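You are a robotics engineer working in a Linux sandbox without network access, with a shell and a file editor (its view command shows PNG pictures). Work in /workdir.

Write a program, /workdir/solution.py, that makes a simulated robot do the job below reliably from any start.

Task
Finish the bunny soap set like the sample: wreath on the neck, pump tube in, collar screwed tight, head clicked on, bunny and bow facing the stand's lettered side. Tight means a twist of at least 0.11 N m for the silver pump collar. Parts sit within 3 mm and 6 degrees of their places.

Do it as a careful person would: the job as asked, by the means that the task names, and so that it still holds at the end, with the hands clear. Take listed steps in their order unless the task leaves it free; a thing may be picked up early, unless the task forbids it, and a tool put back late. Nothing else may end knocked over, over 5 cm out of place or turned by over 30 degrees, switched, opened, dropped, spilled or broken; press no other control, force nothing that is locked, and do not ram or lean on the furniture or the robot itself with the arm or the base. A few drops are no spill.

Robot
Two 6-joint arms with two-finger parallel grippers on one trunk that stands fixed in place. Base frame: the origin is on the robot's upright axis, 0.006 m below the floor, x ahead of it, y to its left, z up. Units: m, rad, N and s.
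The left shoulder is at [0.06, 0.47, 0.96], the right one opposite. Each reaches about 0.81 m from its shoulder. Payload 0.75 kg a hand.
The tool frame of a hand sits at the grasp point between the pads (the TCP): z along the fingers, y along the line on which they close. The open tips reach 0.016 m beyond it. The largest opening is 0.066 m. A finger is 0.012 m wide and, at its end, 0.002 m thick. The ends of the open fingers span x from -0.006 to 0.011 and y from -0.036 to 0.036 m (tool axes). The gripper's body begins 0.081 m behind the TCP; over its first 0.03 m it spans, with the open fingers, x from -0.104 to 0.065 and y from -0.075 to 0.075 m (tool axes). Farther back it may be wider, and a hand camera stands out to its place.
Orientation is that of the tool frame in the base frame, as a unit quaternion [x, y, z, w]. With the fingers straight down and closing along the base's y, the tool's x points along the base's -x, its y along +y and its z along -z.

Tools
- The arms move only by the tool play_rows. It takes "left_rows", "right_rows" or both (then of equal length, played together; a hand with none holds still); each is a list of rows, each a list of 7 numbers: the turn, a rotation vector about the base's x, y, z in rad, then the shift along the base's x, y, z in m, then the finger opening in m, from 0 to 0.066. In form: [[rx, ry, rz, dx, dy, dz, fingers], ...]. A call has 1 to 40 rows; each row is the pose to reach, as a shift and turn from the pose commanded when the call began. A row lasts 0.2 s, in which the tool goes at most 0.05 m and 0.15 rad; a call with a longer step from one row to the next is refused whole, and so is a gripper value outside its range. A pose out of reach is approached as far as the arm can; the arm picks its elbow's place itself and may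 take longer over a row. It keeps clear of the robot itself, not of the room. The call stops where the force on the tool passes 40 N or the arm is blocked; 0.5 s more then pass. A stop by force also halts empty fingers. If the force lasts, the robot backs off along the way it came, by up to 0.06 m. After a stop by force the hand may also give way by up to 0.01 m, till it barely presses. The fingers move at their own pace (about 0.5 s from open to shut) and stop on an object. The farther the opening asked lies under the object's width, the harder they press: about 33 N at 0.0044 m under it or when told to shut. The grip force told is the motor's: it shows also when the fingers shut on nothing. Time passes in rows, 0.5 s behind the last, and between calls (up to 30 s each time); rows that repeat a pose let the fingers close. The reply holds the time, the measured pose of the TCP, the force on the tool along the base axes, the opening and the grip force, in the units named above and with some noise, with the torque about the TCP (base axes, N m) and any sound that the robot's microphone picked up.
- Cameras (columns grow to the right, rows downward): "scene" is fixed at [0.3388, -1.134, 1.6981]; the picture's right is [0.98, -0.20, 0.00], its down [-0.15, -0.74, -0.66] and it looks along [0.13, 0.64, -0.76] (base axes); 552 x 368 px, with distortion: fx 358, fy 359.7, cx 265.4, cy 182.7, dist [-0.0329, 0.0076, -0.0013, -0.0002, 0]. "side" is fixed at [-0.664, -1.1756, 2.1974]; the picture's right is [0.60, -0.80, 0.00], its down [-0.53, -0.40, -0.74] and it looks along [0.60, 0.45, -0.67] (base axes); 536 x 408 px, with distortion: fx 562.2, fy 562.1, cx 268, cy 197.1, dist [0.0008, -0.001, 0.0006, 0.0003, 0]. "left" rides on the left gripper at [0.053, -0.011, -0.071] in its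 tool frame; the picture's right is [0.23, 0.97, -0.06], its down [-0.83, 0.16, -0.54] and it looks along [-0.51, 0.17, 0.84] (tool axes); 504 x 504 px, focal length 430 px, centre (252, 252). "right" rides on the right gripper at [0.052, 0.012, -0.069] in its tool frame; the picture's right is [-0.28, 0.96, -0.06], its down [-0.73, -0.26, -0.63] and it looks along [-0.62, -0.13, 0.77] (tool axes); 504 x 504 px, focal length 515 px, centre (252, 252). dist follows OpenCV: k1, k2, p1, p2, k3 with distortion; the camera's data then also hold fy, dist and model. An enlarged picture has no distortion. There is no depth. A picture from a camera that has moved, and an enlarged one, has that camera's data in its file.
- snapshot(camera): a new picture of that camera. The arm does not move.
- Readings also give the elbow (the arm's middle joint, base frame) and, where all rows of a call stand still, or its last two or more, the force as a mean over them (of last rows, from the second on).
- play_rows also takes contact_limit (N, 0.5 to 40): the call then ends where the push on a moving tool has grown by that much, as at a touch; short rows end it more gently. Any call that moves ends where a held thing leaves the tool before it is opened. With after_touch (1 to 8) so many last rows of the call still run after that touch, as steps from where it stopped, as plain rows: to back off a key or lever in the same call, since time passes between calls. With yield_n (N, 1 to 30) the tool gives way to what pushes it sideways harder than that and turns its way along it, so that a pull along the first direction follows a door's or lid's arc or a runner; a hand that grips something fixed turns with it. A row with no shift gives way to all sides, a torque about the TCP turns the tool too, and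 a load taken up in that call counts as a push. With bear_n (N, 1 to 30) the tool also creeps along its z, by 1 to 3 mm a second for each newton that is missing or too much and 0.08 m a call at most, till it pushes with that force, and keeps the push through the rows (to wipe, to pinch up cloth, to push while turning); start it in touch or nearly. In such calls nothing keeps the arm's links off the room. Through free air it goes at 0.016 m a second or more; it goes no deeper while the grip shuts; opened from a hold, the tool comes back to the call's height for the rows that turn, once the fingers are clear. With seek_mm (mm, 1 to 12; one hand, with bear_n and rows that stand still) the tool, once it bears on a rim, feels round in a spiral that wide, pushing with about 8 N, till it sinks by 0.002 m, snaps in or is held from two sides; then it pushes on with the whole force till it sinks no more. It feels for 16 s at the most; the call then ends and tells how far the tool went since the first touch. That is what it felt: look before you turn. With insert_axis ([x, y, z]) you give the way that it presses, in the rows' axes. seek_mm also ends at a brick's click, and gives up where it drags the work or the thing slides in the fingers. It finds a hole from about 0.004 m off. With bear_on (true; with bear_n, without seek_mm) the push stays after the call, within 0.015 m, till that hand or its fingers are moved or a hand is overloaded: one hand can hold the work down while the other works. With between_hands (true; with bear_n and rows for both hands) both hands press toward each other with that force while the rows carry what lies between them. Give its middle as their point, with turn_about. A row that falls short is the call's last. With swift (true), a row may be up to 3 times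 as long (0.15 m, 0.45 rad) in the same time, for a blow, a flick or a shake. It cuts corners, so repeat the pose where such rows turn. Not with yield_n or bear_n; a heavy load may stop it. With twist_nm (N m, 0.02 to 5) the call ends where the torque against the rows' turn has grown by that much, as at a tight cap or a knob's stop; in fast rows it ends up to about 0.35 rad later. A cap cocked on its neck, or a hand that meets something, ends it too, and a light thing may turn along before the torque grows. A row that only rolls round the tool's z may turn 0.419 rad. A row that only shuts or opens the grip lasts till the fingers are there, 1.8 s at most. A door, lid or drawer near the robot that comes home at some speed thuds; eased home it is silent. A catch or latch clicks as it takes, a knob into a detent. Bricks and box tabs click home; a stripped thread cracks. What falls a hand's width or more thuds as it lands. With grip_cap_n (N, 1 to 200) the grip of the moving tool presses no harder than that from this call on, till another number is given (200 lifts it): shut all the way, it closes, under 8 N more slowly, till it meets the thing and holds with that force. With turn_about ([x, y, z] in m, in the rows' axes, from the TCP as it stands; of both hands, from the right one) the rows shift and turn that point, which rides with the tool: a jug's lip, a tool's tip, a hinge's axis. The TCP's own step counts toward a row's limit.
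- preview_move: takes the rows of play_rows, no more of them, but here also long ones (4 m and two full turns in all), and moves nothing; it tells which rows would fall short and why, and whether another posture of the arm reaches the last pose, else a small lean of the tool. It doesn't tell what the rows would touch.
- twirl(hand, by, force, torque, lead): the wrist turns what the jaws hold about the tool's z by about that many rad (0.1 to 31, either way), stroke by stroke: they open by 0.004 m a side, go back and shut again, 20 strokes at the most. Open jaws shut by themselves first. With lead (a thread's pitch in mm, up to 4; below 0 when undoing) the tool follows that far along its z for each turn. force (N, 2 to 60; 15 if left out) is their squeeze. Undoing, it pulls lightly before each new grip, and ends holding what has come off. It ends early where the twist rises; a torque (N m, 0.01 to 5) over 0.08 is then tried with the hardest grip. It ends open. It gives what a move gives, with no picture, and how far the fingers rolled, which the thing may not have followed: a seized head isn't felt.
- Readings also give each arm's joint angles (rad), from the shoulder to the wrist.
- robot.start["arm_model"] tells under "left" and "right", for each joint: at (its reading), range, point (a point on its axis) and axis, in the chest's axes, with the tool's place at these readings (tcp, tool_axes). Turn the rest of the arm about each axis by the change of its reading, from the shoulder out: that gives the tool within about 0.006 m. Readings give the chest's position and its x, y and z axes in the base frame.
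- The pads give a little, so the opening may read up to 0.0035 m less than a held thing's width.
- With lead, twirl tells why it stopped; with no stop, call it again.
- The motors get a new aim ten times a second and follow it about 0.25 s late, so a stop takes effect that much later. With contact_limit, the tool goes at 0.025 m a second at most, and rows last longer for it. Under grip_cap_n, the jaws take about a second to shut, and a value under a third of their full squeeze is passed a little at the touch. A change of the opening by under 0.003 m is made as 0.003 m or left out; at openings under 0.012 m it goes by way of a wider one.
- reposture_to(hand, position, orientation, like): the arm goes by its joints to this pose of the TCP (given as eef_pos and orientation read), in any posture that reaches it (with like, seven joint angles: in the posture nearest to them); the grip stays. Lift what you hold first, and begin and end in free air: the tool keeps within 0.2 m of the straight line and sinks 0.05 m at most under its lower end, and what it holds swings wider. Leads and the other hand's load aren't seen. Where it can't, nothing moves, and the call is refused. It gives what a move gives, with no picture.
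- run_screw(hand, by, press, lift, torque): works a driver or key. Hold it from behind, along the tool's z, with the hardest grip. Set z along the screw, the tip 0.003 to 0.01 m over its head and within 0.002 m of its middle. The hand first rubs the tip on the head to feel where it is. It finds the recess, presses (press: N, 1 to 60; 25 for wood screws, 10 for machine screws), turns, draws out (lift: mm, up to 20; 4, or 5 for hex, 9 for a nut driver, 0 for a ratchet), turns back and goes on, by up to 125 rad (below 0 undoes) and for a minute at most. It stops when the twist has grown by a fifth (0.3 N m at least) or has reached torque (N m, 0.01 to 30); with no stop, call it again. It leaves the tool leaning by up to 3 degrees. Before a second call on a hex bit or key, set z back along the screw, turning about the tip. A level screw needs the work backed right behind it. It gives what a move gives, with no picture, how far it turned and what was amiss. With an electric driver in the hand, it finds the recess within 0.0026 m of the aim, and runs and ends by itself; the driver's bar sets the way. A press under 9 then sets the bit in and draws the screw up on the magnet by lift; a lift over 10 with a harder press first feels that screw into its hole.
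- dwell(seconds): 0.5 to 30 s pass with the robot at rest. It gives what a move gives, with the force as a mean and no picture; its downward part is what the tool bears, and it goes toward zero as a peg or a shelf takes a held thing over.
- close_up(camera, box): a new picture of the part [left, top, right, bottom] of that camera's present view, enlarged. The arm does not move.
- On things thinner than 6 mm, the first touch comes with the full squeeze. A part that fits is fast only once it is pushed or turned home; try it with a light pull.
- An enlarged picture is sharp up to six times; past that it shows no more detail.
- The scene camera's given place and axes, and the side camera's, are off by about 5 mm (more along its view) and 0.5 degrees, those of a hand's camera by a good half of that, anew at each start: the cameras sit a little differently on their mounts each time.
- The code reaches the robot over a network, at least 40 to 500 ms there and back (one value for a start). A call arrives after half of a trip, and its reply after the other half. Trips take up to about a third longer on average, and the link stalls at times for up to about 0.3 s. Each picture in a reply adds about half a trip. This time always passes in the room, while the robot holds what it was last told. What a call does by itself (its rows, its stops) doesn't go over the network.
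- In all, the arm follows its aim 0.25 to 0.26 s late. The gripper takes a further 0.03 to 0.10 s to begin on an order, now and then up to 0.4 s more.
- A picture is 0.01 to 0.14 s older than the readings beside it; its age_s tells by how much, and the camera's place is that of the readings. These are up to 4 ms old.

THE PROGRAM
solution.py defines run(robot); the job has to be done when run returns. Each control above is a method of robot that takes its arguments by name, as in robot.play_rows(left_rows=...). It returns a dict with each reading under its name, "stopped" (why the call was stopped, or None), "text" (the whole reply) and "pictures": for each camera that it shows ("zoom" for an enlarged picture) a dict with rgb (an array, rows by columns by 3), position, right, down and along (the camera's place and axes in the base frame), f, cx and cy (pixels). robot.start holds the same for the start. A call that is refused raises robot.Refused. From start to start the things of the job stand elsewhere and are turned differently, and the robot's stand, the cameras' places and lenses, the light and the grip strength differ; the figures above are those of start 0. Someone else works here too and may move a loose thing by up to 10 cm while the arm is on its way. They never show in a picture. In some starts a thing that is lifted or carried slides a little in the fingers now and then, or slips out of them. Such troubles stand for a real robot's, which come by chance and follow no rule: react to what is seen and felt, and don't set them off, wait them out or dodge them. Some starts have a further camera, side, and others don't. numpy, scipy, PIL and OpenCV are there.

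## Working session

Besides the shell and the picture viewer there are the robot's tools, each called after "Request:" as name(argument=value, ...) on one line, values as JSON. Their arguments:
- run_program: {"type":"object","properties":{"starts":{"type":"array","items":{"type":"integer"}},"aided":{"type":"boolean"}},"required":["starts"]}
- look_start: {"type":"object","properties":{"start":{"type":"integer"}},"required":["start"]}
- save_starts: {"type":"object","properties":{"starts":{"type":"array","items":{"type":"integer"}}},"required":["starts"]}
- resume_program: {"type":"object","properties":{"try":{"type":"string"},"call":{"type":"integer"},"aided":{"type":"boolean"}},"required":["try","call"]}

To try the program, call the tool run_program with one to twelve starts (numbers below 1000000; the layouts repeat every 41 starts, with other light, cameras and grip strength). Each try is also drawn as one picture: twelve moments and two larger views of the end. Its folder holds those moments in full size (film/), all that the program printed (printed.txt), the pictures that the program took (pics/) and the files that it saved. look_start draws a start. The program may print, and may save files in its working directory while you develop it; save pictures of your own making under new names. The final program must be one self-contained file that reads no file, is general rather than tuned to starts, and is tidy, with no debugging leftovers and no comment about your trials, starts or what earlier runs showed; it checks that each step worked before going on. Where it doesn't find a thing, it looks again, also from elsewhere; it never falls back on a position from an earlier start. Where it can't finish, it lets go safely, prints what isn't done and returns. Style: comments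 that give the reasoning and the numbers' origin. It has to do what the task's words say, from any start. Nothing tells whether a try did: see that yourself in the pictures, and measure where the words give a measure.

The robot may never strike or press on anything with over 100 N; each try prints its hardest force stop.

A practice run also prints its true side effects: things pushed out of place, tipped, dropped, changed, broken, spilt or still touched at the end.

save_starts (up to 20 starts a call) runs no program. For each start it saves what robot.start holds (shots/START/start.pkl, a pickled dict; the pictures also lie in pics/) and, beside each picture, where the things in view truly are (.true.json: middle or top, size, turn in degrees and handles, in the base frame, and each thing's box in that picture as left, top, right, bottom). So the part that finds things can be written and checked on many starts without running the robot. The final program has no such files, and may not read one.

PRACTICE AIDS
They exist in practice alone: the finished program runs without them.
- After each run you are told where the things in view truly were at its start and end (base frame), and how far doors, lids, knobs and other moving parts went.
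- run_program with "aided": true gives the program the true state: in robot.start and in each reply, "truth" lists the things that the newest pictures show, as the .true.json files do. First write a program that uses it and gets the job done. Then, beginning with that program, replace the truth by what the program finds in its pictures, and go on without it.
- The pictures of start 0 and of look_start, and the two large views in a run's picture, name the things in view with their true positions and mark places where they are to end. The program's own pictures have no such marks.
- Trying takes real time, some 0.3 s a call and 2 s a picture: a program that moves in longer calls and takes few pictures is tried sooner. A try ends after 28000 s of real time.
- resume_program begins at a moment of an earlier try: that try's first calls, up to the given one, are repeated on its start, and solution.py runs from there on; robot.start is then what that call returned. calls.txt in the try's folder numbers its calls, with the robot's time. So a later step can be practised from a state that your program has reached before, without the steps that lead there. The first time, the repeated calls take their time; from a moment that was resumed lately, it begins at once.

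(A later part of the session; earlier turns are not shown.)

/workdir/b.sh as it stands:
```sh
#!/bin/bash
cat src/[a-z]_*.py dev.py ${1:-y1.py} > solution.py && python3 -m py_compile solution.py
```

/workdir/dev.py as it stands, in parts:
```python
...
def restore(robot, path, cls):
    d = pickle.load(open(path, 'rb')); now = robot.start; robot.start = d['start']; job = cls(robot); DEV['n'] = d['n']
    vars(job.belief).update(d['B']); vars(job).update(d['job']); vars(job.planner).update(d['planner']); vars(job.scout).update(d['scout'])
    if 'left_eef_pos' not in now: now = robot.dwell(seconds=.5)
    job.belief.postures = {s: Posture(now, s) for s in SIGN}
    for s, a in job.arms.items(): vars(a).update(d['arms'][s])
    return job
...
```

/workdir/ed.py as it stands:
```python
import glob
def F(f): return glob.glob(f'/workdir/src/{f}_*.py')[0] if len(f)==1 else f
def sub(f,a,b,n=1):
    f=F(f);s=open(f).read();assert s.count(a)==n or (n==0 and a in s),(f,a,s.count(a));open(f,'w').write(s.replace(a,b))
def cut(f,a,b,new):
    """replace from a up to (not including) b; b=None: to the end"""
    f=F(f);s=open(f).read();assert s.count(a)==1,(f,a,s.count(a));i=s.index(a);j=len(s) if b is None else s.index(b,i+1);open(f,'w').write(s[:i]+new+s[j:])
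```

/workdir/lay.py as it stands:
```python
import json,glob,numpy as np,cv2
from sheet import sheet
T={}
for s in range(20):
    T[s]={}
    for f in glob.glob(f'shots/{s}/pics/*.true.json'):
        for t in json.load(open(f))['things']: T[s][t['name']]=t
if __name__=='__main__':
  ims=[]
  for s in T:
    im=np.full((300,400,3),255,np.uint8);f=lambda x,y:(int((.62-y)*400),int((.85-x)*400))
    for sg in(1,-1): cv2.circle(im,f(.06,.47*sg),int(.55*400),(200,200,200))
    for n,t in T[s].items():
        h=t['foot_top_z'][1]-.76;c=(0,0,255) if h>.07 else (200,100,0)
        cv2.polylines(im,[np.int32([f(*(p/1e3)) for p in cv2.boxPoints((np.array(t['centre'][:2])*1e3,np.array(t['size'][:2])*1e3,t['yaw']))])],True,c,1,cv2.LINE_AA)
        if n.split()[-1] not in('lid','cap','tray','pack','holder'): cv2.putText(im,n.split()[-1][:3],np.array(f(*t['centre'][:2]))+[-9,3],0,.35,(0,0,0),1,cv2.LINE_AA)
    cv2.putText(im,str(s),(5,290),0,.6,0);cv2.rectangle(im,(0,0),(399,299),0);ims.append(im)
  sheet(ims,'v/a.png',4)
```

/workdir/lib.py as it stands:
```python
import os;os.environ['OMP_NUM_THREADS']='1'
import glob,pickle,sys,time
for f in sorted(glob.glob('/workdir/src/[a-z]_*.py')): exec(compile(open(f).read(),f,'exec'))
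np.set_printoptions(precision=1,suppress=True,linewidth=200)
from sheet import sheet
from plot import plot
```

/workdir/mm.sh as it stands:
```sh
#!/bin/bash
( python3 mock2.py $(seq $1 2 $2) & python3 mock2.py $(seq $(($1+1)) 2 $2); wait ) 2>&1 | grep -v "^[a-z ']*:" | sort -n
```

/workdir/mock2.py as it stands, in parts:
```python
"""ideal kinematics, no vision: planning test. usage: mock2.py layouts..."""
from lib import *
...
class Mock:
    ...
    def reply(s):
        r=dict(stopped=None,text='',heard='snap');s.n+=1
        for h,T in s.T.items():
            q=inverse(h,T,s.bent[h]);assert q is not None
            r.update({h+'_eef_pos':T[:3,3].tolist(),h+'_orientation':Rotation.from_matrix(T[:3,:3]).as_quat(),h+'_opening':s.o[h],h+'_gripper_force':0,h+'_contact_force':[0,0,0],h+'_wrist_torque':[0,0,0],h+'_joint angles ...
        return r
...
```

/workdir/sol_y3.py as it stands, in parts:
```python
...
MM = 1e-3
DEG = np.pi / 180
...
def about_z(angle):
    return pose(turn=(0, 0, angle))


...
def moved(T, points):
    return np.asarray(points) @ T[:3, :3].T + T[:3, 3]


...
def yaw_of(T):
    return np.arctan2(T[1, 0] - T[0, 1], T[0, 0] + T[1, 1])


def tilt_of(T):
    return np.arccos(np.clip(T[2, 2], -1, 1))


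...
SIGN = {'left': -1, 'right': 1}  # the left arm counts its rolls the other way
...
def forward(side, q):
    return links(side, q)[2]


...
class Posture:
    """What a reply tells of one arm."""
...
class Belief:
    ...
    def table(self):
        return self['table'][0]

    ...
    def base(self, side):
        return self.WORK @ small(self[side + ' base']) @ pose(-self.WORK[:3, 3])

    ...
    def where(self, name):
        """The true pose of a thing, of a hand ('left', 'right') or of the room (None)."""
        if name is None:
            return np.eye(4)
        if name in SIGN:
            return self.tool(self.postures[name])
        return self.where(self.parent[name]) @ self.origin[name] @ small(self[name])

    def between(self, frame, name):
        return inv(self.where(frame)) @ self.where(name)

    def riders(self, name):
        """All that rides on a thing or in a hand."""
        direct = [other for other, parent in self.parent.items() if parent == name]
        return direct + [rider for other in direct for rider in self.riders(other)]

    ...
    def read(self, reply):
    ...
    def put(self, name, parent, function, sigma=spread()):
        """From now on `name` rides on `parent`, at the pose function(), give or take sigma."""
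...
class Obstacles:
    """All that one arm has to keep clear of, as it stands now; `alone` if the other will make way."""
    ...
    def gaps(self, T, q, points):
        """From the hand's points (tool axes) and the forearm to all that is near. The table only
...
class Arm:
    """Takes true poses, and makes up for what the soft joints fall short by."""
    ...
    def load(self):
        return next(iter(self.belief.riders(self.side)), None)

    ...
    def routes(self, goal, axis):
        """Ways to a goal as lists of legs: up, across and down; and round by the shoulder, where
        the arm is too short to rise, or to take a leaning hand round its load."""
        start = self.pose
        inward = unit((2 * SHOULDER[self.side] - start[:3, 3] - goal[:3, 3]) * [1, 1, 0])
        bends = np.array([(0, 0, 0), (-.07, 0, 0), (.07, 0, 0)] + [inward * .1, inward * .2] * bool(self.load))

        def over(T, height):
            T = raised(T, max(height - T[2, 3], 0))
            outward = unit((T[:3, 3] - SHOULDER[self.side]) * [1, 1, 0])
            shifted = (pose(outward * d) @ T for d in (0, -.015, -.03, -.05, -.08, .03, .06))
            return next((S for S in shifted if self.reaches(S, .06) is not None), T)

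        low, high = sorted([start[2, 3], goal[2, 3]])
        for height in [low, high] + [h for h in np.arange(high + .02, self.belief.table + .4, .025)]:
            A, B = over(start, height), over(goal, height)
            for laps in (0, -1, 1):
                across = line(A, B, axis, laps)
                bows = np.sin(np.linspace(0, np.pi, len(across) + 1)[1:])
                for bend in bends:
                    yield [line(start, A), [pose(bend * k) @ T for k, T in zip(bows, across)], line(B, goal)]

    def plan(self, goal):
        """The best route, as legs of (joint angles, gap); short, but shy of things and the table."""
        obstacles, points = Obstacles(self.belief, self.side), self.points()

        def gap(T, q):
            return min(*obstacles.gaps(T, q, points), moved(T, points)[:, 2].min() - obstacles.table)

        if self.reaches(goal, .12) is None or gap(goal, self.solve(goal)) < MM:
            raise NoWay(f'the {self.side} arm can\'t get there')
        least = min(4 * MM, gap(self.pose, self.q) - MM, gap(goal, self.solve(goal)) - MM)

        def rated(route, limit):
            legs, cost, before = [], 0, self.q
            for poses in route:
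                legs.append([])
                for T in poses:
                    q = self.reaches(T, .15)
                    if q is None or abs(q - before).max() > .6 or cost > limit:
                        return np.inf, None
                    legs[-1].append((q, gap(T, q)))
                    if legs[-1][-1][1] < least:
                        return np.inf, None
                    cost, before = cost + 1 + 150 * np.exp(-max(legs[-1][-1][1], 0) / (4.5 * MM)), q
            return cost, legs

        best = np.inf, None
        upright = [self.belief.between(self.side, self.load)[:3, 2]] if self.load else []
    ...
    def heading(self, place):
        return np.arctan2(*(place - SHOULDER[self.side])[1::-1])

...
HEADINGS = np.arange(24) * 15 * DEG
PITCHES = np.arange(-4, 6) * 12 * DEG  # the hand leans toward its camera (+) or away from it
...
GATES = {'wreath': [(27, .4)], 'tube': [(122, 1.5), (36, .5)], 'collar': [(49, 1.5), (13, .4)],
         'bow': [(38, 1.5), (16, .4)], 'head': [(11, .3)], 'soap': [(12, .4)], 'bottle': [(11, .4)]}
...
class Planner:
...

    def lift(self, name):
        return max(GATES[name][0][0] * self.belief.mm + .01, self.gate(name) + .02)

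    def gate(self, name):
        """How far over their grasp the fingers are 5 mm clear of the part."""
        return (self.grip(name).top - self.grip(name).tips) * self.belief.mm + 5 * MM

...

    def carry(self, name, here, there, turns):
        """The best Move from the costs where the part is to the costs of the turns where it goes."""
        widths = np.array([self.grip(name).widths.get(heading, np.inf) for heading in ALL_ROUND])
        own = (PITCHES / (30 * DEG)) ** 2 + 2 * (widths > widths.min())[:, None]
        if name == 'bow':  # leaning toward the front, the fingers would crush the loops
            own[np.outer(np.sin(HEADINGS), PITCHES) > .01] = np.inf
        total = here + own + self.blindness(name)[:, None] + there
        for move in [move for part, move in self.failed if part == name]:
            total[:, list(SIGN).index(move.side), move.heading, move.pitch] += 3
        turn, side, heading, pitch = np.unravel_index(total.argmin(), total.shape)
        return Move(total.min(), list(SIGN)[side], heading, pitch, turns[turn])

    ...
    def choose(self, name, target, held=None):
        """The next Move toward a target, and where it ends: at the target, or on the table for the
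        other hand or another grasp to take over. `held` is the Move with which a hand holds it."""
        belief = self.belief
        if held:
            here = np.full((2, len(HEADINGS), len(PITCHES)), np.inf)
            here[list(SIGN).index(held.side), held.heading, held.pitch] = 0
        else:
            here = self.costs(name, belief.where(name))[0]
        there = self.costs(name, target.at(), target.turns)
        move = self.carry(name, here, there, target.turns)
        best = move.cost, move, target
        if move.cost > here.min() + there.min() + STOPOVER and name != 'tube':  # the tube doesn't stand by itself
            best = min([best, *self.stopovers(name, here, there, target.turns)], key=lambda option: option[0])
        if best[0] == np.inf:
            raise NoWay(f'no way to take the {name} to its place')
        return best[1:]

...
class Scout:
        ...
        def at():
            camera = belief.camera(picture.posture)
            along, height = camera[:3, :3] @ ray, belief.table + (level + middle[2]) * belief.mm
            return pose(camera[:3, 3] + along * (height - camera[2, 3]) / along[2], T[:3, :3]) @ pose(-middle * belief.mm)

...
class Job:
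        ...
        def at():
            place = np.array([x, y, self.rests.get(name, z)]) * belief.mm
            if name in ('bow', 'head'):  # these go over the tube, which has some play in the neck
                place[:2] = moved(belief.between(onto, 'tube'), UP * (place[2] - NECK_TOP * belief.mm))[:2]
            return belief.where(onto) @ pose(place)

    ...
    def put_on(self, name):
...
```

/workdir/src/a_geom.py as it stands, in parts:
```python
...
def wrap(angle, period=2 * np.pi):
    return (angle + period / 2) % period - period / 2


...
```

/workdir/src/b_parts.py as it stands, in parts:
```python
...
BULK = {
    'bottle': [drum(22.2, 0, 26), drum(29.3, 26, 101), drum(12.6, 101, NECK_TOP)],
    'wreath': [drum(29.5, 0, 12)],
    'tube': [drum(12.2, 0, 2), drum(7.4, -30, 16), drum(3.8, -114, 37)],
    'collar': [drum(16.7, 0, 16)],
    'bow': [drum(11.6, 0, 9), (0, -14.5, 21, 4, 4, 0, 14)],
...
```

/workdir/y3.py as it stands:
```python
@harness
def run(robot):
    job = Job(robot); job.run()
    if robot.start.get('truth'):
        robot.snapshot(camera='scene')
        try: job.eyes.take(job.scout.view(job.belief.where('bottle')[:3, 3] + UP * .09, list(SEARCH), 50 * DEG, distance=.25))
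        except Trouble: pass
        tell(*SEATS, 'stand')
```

```bash
cd /workdir && python3 - <<'E'
from ed import *
sub('f',"for height in [low, high] + [h for h in np.arange(high + .02, self.belief.table + .4, .025)]:",
        "for height in [low, high, high + .01, *np.arange(high + .02, self.belief.table + .4, .025)]:")
sub('f','''        """The best route, as legs of (joint angles, gap); short, but shy of things and the table."""
        obstacles, points = Obstacles(self.belief, self.side), self.points()

        def gap(T, q):
            return min(*obstacles.gaps(T, q, points), moved(T, points)[:, 2].min() - obstacles.table)
''','''        """The best route, as legs of (joint angles, gap); short, but shy of things and the table.
        The bottle is brittle, so it is carried low: round tall things rather than over them."""
        obstacles, points = Obstacles(self.belief, self.side), self.points()

        def height(T):
            return moved(T, points)[:, 2].min() - obstacles.table

        def gap(T, q):
            return min(*obstacles.gaps(T, q, points), height(T))
''')
sub('f','''                    cost, before = cost + 1 + 150 * np.exp(-max(legs[-1][-1][1], 0) / (4.5 * MM)), q
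''','''                    cost, before = cost + 1 + 150 * np.exp(-max(legs[-1][-1][1], 0) / (4.5 * MM)), q
                    if self.load == 'bottle':
                        cost += min((height(T) / .04) ** 6, 30)
''')
sub('g','''    def lift(self, name):
        return max(GATES[name][0][0] * self.belief.mm + .01, self.gate(name) + .02)
''','''    def lift(self, name):
        """How high over its place a part is taken before and after it is carried."""
        return .028 if name == 'bottle' else max(GATES[name][0][0] * self.belief.mm + .01, self.gate(name) + .02)
''')
E
cat > t29.py <<'E'
# bottle-to-stand step from checkpoints with random bottle yaws, in the mock: height of the foot on the way
import sys,time;args=sys.argv[1:];sys.argv=sys.argv[:1]
exec(open('mock2.py').read())
def say(*a): pass
op=Arm.plan
def p(s,goal):
    t=time.process_time();legs=op(s,goal);t=time.process_time()-t
    if s.load:
        G=s.belief.between(s.side,s.load);Ts=[s.belief.base(s.side)@forward(s.side,q+s.belief[s.side+' joints'])@G for l in legs for q,_ in l]
        out.append('T%d/h%d/g%d/n%d/%.0fs'%(max(tilt_of(T)/DEG for T in Ts),max(T[2,3]-s.belief.table for T in Ts)/MM,min(g for l in legs for _,g in l)/MM,len(Ts),t))
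    return legs
Arm.plan=p
cps=sorted(glob.glob('runs/03[0236]_*/cp_bottle_on*'))[int(args[0])::2]
for cp in cps:
  al=[]
  for k in range(3):
    out=[];d=pickle.load(open(cp,'rb'));m=Mock(0);m.start=d['start'];m.T={h:Posture(m.start,h).read for h in SIGN}
    job=restore(m,cp,Job);B=job.belief;m.T={h:forward(h,a.aim) for h,a in job.arms.items()};B.read(m.reply());job.rests={};job.find_front=lambda:None;B.put('bottle',None,lambda:B.where('bottle')@about_z(k*np.pi*2/3))
    try: job.put_on('bottle')
    except Trouble as e: out.append('FAIL '+str(e))
    al.append(' '.join(dict.fromkeys(out)))
  print(cp.split('/')[1],' | '.join(al),flush=True)
E
./b.sh y3.py; export OMP_NUM_THREADS=1; time (python3 t29.py 0 & python3 t29.py 1; wait)
```

```text
030_start45 T0/h37/g20/n15/0s | T0/h37/g20/n17/0s | T0/h37/g20/n30/1s
030_start42 T0/h37/g19/n51/1s | T0/h37/g19/n30/1s | T0/h37/g19/n13/0s
030_start56 T0/h36/g19/n20/0s | T0/h36/g19/n10/0s | T0/h36/g19/n27/0s
030_start51 T0/h36/g19/n20/0s | T0/h36/g19/n41/1s | T0/h36/g19/n20/0s
030_start60 T0/h37/g19/n21/0s | T0/h37/g13/n54/1s | T0/h37/g13/n33/1s
030_start57 T0/h36/g19/n31/1s | T0/h36/g19/n12/0s | T0/h36/g19/n16/0s
032_start85 T0/h36/g11/n43/1s | T0/h36/g10/n16/0s | T0/h36/g11/n22/1s
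032_start84 T0/h37/g19/n27/1s | T0/h37/g19/n48/1s | T0/h37/g19/n17/1s
032_start88 T0/h37/g20/n38/1s | T0/h37/g20/n17/0s | T0/h37/g20/n59/1s
032_start87 T0/h47/g16/n28/1s | T0/h47/g16/n31/1s | T0/h47/g16/n27/1s
032_start90 T0/h36/g20/n9/0s | T0/h36/g20/n40/1s | T0/h27/g27/n50/1s T0/h36/g20/n35/1s
032_start89 T0/h37/g20/n16/0s | T0/h37/g20/n45/1s | T0/h37/g20/n24/0s
033_start41 T0/h36/g20/n42/1s | T0/h27/g28/n47/1s T0/h36/g20/n39/1s | T0/h36/g20/n14/0s
032_start91 T0/h37/g19/n19/0s | T0/h27/g28/n26/0s T0/h37/g19/n17/0s | T0/h27/g27/n13/0s T0/h37/g7/n60/1s
033_start88 T0/h37/g20/n38/1s | T0/h37/g20/n17/0s | T0/h37/g20/n59/1s
033_start86 T0/h37/g20/n15/0s | T0/h37/g20/n17/0s | T0/h37/g20/n30/1s
033_start92 T0/h36/g19/n20/0s | T0/h36/g19/n41/1s | T0/h36/g19/n20/0s
033_start94 T0/h36/g19/n36/1s | T0/h36/g20/n12/0s | T0/h36/g19/n53/1s
033_start91 T0/h37/g19/n20/0s | T0/h27/g27/n34/1s T0/h37/g8/n60/1s | T0/h27/g28/n13/0s T0/h37/g8/n60/1s
036_start132 T0/h27/g27/n47/1s T0/h37/g7/n60/1s | T0/h27/g27/n52/1s T0/h37/g9/n50/1s | T0/h37/g8/n58/1s
033_start93 T0/h28/g27/n15/0s T0/h36/g16/n51/1s | T0/h28/g27/n41/1s T0/h36/g18/n51/1s | T0/h28/g27/n20/0s T0/h36/g18/n51/1s
036_start136 T0/h27/g27/n33/1s T0/h37/g20/n18/0s | T0/h27/g27/n14/0s T0/h37/g20/n18/0s | T66/h124/g19/n55/3s
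036_start138 T0/h36/g20/n19/0s | T0/h36/g20/n10/0s | T0/h36/g20/n27/1s
033_start99 T0/h37/g18/n16/0s | T0/h27/g27/n27/1s T0/h47/g18/n22/1s | T0/h27/g27/n15/0s T0/h47/g18/n22/1s
036_start134 T0/h36/g19/n22/0s | T0/h27/g27/n48/1s T0/h36/g19/n51/1s | T0/h27/g27/n53/1s T0/h36/g19/n16/0s
036_start137 T0/h27/g27/n19/0s T0/h37/g20/n18/0s | T0/h27/g27/n39/1s T0/h37/g20/n18/0s | T0/h27/g27/n18/0s T0/h37/g20/n18/0s
036_start141 T0/h27/g27/n19/0s T0/h36/g19/n15/0s | T0/h27/g27/n41/1s T0/h36/g19/n15/0s | T0/h27/g27/n19/0s T0/h36/g19/n56/1s
real	2m17.054s
user	3m43.958s
sys	0m0.248s
```

```bash
cd /workdir && cat > t30.py <<'E'
import sys,time;args=sys.argv[1:];sys.argv=sys.argv[:1]
exec(open('mock2.py').read())
def say(*a):
    if a[1:2]==('choose',): print(*a)
op=Arm.plan
def p(s,goal):
    legs=op(s,goal)
    if s.load:
        O=Obstacles(s.belief,s.side);P=s.points();names=[n for n in s.belief.parent if n not in s.belief.riders(s.side) for b in BULK[n]]+['plat','arm','table','bank']
        G=s.belief.between(s.side,s.load)
        print('q0',s.q.round(2),'q1',legs[-1][-1][0].round(2))
        for l in legs:
          for q,g in l[::4]:
            T=s.belief.base(s.side)@forward(s.side,q+s.belief[s.side+' joints']);gs=O.gaps(T,q,P)
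            print('  ',((T@G)[:3,3]*1000).round(),round(yaw_of(T@G)/DEG),round(g*1000),names[gs.argmin()],q.round(1))
    return legs
Arm.plan=p
cp=glob.glob(f'runs/{args[0]}/cp_bottle_on*')[0];k=int(args[1])
d=pickle.load(open(cp,'rb'));m=Mock(0);m.start=d['start'];m.T={h:Posture(m.start,h).read for h in SIGN}
job=restore(m,cp,Job);B=job.belief;m.T={h:forward(h,a.aim) for h,a in job.arms.items()};B.read(m.reply());job.rests={};job.find_front=lambda:None;B.put('bottle',None,lambda:B.where('bottle')@about_z(k*np.pi*2/3))
for n in ('bottle','stand','sample','holder'):print(n,(B.where(n)[:3,3]*1000).round(),round(yaw_of(B.where(n))/DEG))
job.put_on('bottle')
E
export OMP_NUM_THREADS=1; python3 t30.py 036_start136 2; python3 t30.py 036_start132 2
```

```text
bottle [394. 102. 757.] -81
stand [421. -45. 757.] -151
sample [ 360. -211.  757.] -93
holder [342. 227. 757.] 83
< choose (bottle stand None) = (right/h345/p-36/t0/c1.5 stand)
q0 [0.9 0.8 0.9 0.4 1.  2.6] q1 [ 1.   0.5  1.3 -0.5  0.9 -2.1]
   [394. 102. 785.] -81 28 holder [0.9 0.8 0.9 0.4 1.  2.6]
   [401.  98. 786.] -77 27 stand [0.9 0.7 0.9 0.4 1.  2.5]
   [429.  87. 794.] -59 30 stand [1.  0.7 1.  0.3 0.9 2.2]
   [451.  86. 811.] -41 42 bank [1.  0.6 1.1 0.2 0.9 1.8]
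   [466.  94. 832.] -21 60 bank [1.  0.5 1.2 0.1 0.8 1.5]
   [470. 108. 854.] 2 77 bank [1.  0.5 1.3 0.1 0.8 1.2]
   [464. 124. 871.] 27 88 bank [ 1.1  0.5  1.3 -0.   0.8  0.9]
   [451. 139. 880.] 54 85 holder [ 1.1  0.5  1.4 -0.1  0.8  0.5]
   [433. 147. 880.] 81 73 holder [ 1.1  0.4  1.4 -0.2  0.8  0.2]
   [415. 145. 870.] 107 63 holder [ 1.1  0.4  1.4 -0.2  0.8 -0.2]
   [401. 131. 852.] 132 69 holder [ 1.1  0.4  1.4 -0.3  0.9 -0.5]
   [396. 104. 832.] 154 60 stand [ 1.   0.4  1.4 -0.4  0.9 -0.9]
   [402.  66. 812.] 173 45 stand [ 1.   0.5  1.4 -0.4  0.9 -1.3]
   [420.  20. 799.] -168 20 stand [ 1.   0.5  1.3 -0.5  0.9 -1.7]
   [449. -30. 794.] -151 21 soap [ 1.   0.5  1.3 -0.5  0.9 -2.1]
   [449. -30. 794.] -151 21 soap [ 1.   0.5  1.3 -0.5  0.9 -2.1]
bottle [380.  99. 756.] -149
stand [522. -76. 756.] -105
sample [ 468. -299.  756.] -86
holder [414. 204. 756.] 67
< choose (bottle stand None) = (right/h0/p-36/t0/c1.5 stand)
q0 [ 1.2  0.7  0.9 -0.4  1.  -2.4] q1 [0.6 0.7 1.  0.5 1.  2.3]
   [380.  99. 784.] -149 28 holder [ 1.2  0.7  0.9 -0.4  1.  -2.3]
   [376.  87. 784.] -155 28 holder [ 1.2  0.7  1.  -0.5  1.1 -2.2]
   [361.  37. 785.] -178 29 holder [ 1.2  0.7  1.  -0.6  1.3 -1.8]
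   [346. -10. 785.] 160 29 stand [ 1.2  0.7  1.  -0.6  1.5 -1.5]
   [332. -52. 786.] 137 30 plat [ 1.2  0.7  1.  -0.5  1.7 -1.2]
   [321. -89. 787.] 115 31 plat [ 1.2  0.7  1.  -0.4  1.9 -0.9]
   [ 315. -117.  787.] 92 31 plat [ 1.1  0.7  0.9 -0.3  2.  -0.6]
   [ 314. -137.  788.] 70 32 plat [ 1.   0.7  0.9 -0.1  2.1 -0.3]
   [ 320. -147.  789.] 47 33 sample [0.9 0.7 0.9 0.1 2.1 0.1]
   [ 334. -149.  789.] 25 33 sample [0.8 0.7 0.9 0.3 2.1 0.4]
   [ 355. -142.  790.] 2 34 sample [0.7 0.7 1.  0.4 2.  0.7]
   [ 383. -128.  791.] -20 35 sample [0.6 0.7 1.  0.6 1.8 1. ]
   [ 417. -109.  791.] -43 35 stand [0.5 0.6 1.  0.6 1.6 1.3]
   [456. -86. 792.] -65 20 stand [0.5 0.6 1.1 0.7 1.4 1.6]
   [498. -62. 793.] -88 8 soap [0.6 0.6 1.1 0.6 1.2 1.9]
   [531. -44. 793.] -105 20 soap [0.6 0.7 1.  0.5 1.  2.3]
```

```bash
cd /workdir && grep -n "def wrap" -A3 src/a_geom.py; python3 - <<'E'
from ed import *
sub('g','''    def carry(self, name, here, there, turns):''','''    def detours(self, name, target):
        """The cost of a leaning hand going the long way round its load, since the wrist can't roll on."""
        def rolls(T, turn):
            return wrap(np.array([yaw_of(T) + HEADINGS[turn] + HEADINGS - self.arms[side].heading(T[:3, 3])
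                                  for side in SIGN]))

        far = [abs(rolls(target.at(), turn) - rolls(self.belief.where(name), 0)) > np.pi for turn in target.turns]
        return np.multiply.outer(far, 4 * abs(PITCHES))

    def carry(self, name, here, there, turns):''')
sub('g',"move = self.carry(name, here, there, target.turns)\n        best","move = self.carry(name, here, there + self.detours(name, target), target.turns)\n        best")
E
sed -i 's/^def say(\*a): pass/def say(*a):\n    if a[1:2]==("choose",): out.append(a[4].split()[0][1:].split("\/")[2])/' t29.py
./b.sh y3.py; export OMP_NUM_THREADS=1; time (python3 t29.py 0 & python3 t29.py 1; wait) | sed 's/\/[0-9]s//g; s/T0\///g'
```

```text
58:def wrap(angle, period=2 * np.pi):
59-    return (angle + period / 2) % period - period / 2
60-
61-
030_start42 p12 h37/g19/n17 | p-12 h37/g19/n30 | p-12 h37/g19/n13
030_start45 p12 h37/g20/n15 | p12 h37/g20/n17 | p12 h37/g20/n30
030_start56 p0 h36/g19/n20 | p0 h36/g19/n10 | p0 h36/g19/n27
030_start51 p24 h36/g19/n20 | p24 h36/g19/n26 | p-12 h36/g19/n20
030_start60 p-36 h37/g19/n21 | p36 h37/g19/n21 | p36 h37/g19/n34
030_start57 p0 h36/g19/n31 | p0 h36/g19/n12 | p0 h36/g19/n16
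032_start85 p24 h36/g11/n25 | p-12 h36/g10/n16 | p-12 h36/g11/n22
032_start84 p-12 h37/g19/n27 | p12 h37/g19/n19 | p-12 h37/g19/n17
032_start88 p12 h37/g20/n30 | p-12 h37/g20/n17 | p24 h37/g20/n15
032_start87 p36 h47/g16/n28 | p-36 h47/g16/n31 | p36 h47/g16/n27
032_start89 p-24 h37/g20/n16 | p24 h37/g20/n23 | p-24 h37/g20/n24
032_start90 p-24 h36/g20/n9 | p24 h36/g20/n28 | p-12 h27/g27/n50 p24 h36/g20/n33
033_start41 p36 h36/g20/n26 | p0 h27/g28/n47 p36 h36/g20/n29 | p-36 h36/g20/n14
032_start91 p-36 h37/g19/n19 | p24 h27/g28/n26 p-24 h37/g19/n17 | p0 h27/g27/n13 p36 h37/g19/n18
033_start88 p12 h37/g20/n30 | p-12 h37/g20/n17 | p24 h37/g20/n14
033_start86 p12 h37/g20/n15 | p12 h37/g20/n17 | p12 h37/g20/n30
033_start92 p24 h36/g19/n20 | p24 h36/g19/n27 | p-12 h36/g19/n20
033_start94 p-24 h36/g19/n32 | p-24 h36/g20/n12 | p24 h36/g20/n15
033_start91 p-36 h37/g19/n20 | p0 h27/g27/n34 p36 h37/g19/n18 | p0 h27/g28/n13 p36 h37/g19/n18
036_start132 p0 h27/g27/n47 p36 h37/g19/n18 | p-24 h27/g27/n52 p36 h37/g18/n18 | p36 h37/g19/n20
033_start93 p24 h28/g27/n15 p12 h36/g18/n17 | p-12 h28/g27/n41 p24 h36/g18/n17 | p12 h28/g27/n20 p24 h36/g18/n17
036_start136 p0 h27/g27/n33 p-12 h37/g20/n18 | p0 h27/g27/n14 p-12 h37/g20/n18 | p36 h37/g20/n15
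036_start138 p0 h36/g20/n19 | p0 h36/g20/n10 | p0 h36/g20/n27
033_start99 p60 h37/g18/n16 | p0 h27/g27/n27 p48 h47/g18/n22 | p0 h27/g27/n15 p48 h47/g18/n22
036_start134 p48 h36/g19/n22 | p-12 h27/g27/n48 p24 h36/g19/n17 | p-12 h27/g27/n53 p-24 h36/g19/n16
036_start137 p0 h27/g27/n19 p-12 h37/g20/n18 | p0 h27/g27/n39 p-12 h37/g20/n18 | p0 h27/g27/n18 p-12 h37/g20/n18
036_start141 p0 h27/g27/n19 p-12 h36/g19/n15 | p0 h27/g27/n41 p-12 h36/g19/n15 | p0 h27/g27/n19 p12 h36/g19/n15
real	2m18.916s
user	3m38.643s
sys	0m0.278s
```

```bash
cd /workdir; grep -h "< choose" runs/03[0236]_*/dev.txt | sed -E 's/.*choose \((\w+) .* = \(\w+\/h[0-9]+\/p(-?[0-9]+)\/.*/\1 \2/' | sort | uniq -c | awk '{a[$2]=a[$2]" "$3":"$1} END{for(k in a)print k,a[k]}'; export OMP_NUM_THREADS=1; time ./mm.sh 0 19
```

```text
wreath  -12:3 0:12 12:16 24:5 48:1
bow  -12:1 -24:3 -36:2 0:21 12:7 24:3
tube  -12:5 -24:1 0:18 12:4 24:1
head  -12:6 -24:3 -36:1 0:19 12:11 24:2 36:6 48:1
bottle  -12:15 -24:2 -36:4 0:25 12:5 24:7 36:2 48:1 60:1
soap  -12:4 -24:7 -36:4 0:3 12:7 24:12 36:3 48:2
collar  -24:2 0:9 12:7 24:8 36:5 48:1
0 272 29s wreath:l12c2.8 B bottle:l-12c0.2->T tube:l12c5.4 collar:l12c4.0 B bow:r0c0.1->T bow:l24c10.9 head:r24c2.1 soap:r24c4.9 bottle:l0c0.0->T bottle:l36c1.6
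1 251 25s wreath:l0c2.1 B tube:l0c4.9 collar:r12c0.3->T collar:l0c3.5 B bow:l0c9.4 head:l24c2.2 soap:l24c4.7 bottle:l24c0.6
2 251 25s wreath:l0c2.4 B bottle:l0c0.0->T tube:l0c4.5 collar:l-36c5.6 B bow:l0c9.4 head:l0c0.9 soap:l24c5.2 bottle:l-12c0.2
3 253 27s wreath:l12c2.4 B bottle:l0c0.0->T tube:l0c5.3 collar:l0c3.8 B bow:l24c12.0 head:l12c4.3 soap:l-12c8.4 bottle:l24c0.6
4 231 18s wreath:l12c3.0 B tube:l0c4.4 collar:l24c4.7 B bow:l0c10.3 head:l-12c0.8 soap:l-24c5.4 bottle:l12c0.2
5 264 38s wreath:l-12c2.9 B tube:l-12c4.5 collar:l0c3.0 B bow:l0c8.9 head:r0c0.1->T head:l0c0.5 bottle:l48c2.7->T soap:l-24c7.2 bottle:r36c1.6
6 261 27s wreath:l0c2.1 B bottle:l0c0.0->T tube:l12c4.9 collar:r24c4.1 B bow:l24c10.8 head:r-24c2.4 soap:r12c0.7->T soap:l24c4.7 bottle:l-12c0.9
7 245 23s wreath:l0c2.1 B tube:l-12c4.9 collar:l24c4.4 B bow:l12c11.9 head:l0c1.2 soap:r12c0.2->T soap:l24c6.7 bottle:l-24c0.7
8 257 31s wreath:l0c2.2 B tube:l-12c5.3 collar:l0c3.8 B bow:r0c0.0->T bow:l0c9.9 head:r0c0.0->T head:l12c0.9 soap:r-12c4.7 bottle:l-24c0.6
9 286 30s wreath:l24c3.2 B bottle:l-12c0.3->T tube:l0c4.7 collar:l24c4.7 B bow:r0c0.1->T bow:l12c9.4 head:r36c3.0 soap:r12c4.3 bottle:l0c0.0->T bottle:r-24c1.2
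10 243 19s wreath:l-12c2.4 B bottle:l0c0.0->T tube:l0c5.0 collar:l24c4.4 B bow:l12c9.7 head:l-12c2.0 soap:r12c4.2 bottle:l24c0.6
11 243 24s wreath:l12c2.5 B tube:l24c4.4 collar:l0c3.7 B bow:l-36c15.4 head:l12c0.9 soap:r36c6.0 bottle:l-12c0.3->T bottle:r12c0.4
12 265 31s wreath:l0c2.2 B bottle:l0c0.0->T tube:l0c5.2 collar:l24c4.9 B bow:r0c2.2->T bow:l12c10.3 head:l0c0.8 soap:l12c6.0 bottle:l-24c0.9
13 250 25s wreath:l0c2.3 B tube:l0c4.9 collar:l0c3.6 B bow:l0c9.5 head:l-12c1.7 soap:r0c6.0 bottle:l0c0.0->T bottle:r-12c0.5
14 266 27s wreath:l24c3.3 B tube:l-12c4.5 collar:l24c3.9 B bow:l0c9.0 head:r0c0.0->T head:l0c0.6 soap:r12c4.0 bottle:l0c0.0->T bottle:r12c0.5
15 248 28s wreath:l12c2.4 B bottle:l0c0.0->T tube:l0c5.0 collar:l12c3.8 B bow:l0c9.8 head:l12c1.1 soap:r-24c9.1 bottle:l0c0.0
16 265 29s wreath:l0c2.3 B bottle:l0c0.0->T tube:l0c5.1 collar:l0c3.7 B bow:r0c0.2->T bow:l0c9.7 head:l-12c0.9 soap:l0c4.1 bottle:l0c0.0
17 244 27s wreath:r48c5.5 B tube:l-12c4.8 collar:l0c3.4 B bow:l-12c9.5 head:r-36c2.1->T head:l0c0.6 soap:r-12c4.7 bottle:r60c4.1
18 264 28s wreath:l0c2.2 B tube:l-12c5.2 collar:l36c6.1 B bow:l-24c11.6 head:l0c1.1 soap:r0c0.5->T soap:r24c4.9 bottle:l12c0.2->T bottle:r-12c0.5
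19 241 20s wreath:l12c2.5 B bottle:l-12c0.2->T tube:l0c4.5 collar:r48c6.5 B bow:l0c9.1 head:l24c1.4 soap:l24c4.8 bottle:l-36c2.4
real	4m28.449s
user	8m48.818s
sys	0m0.210s
```

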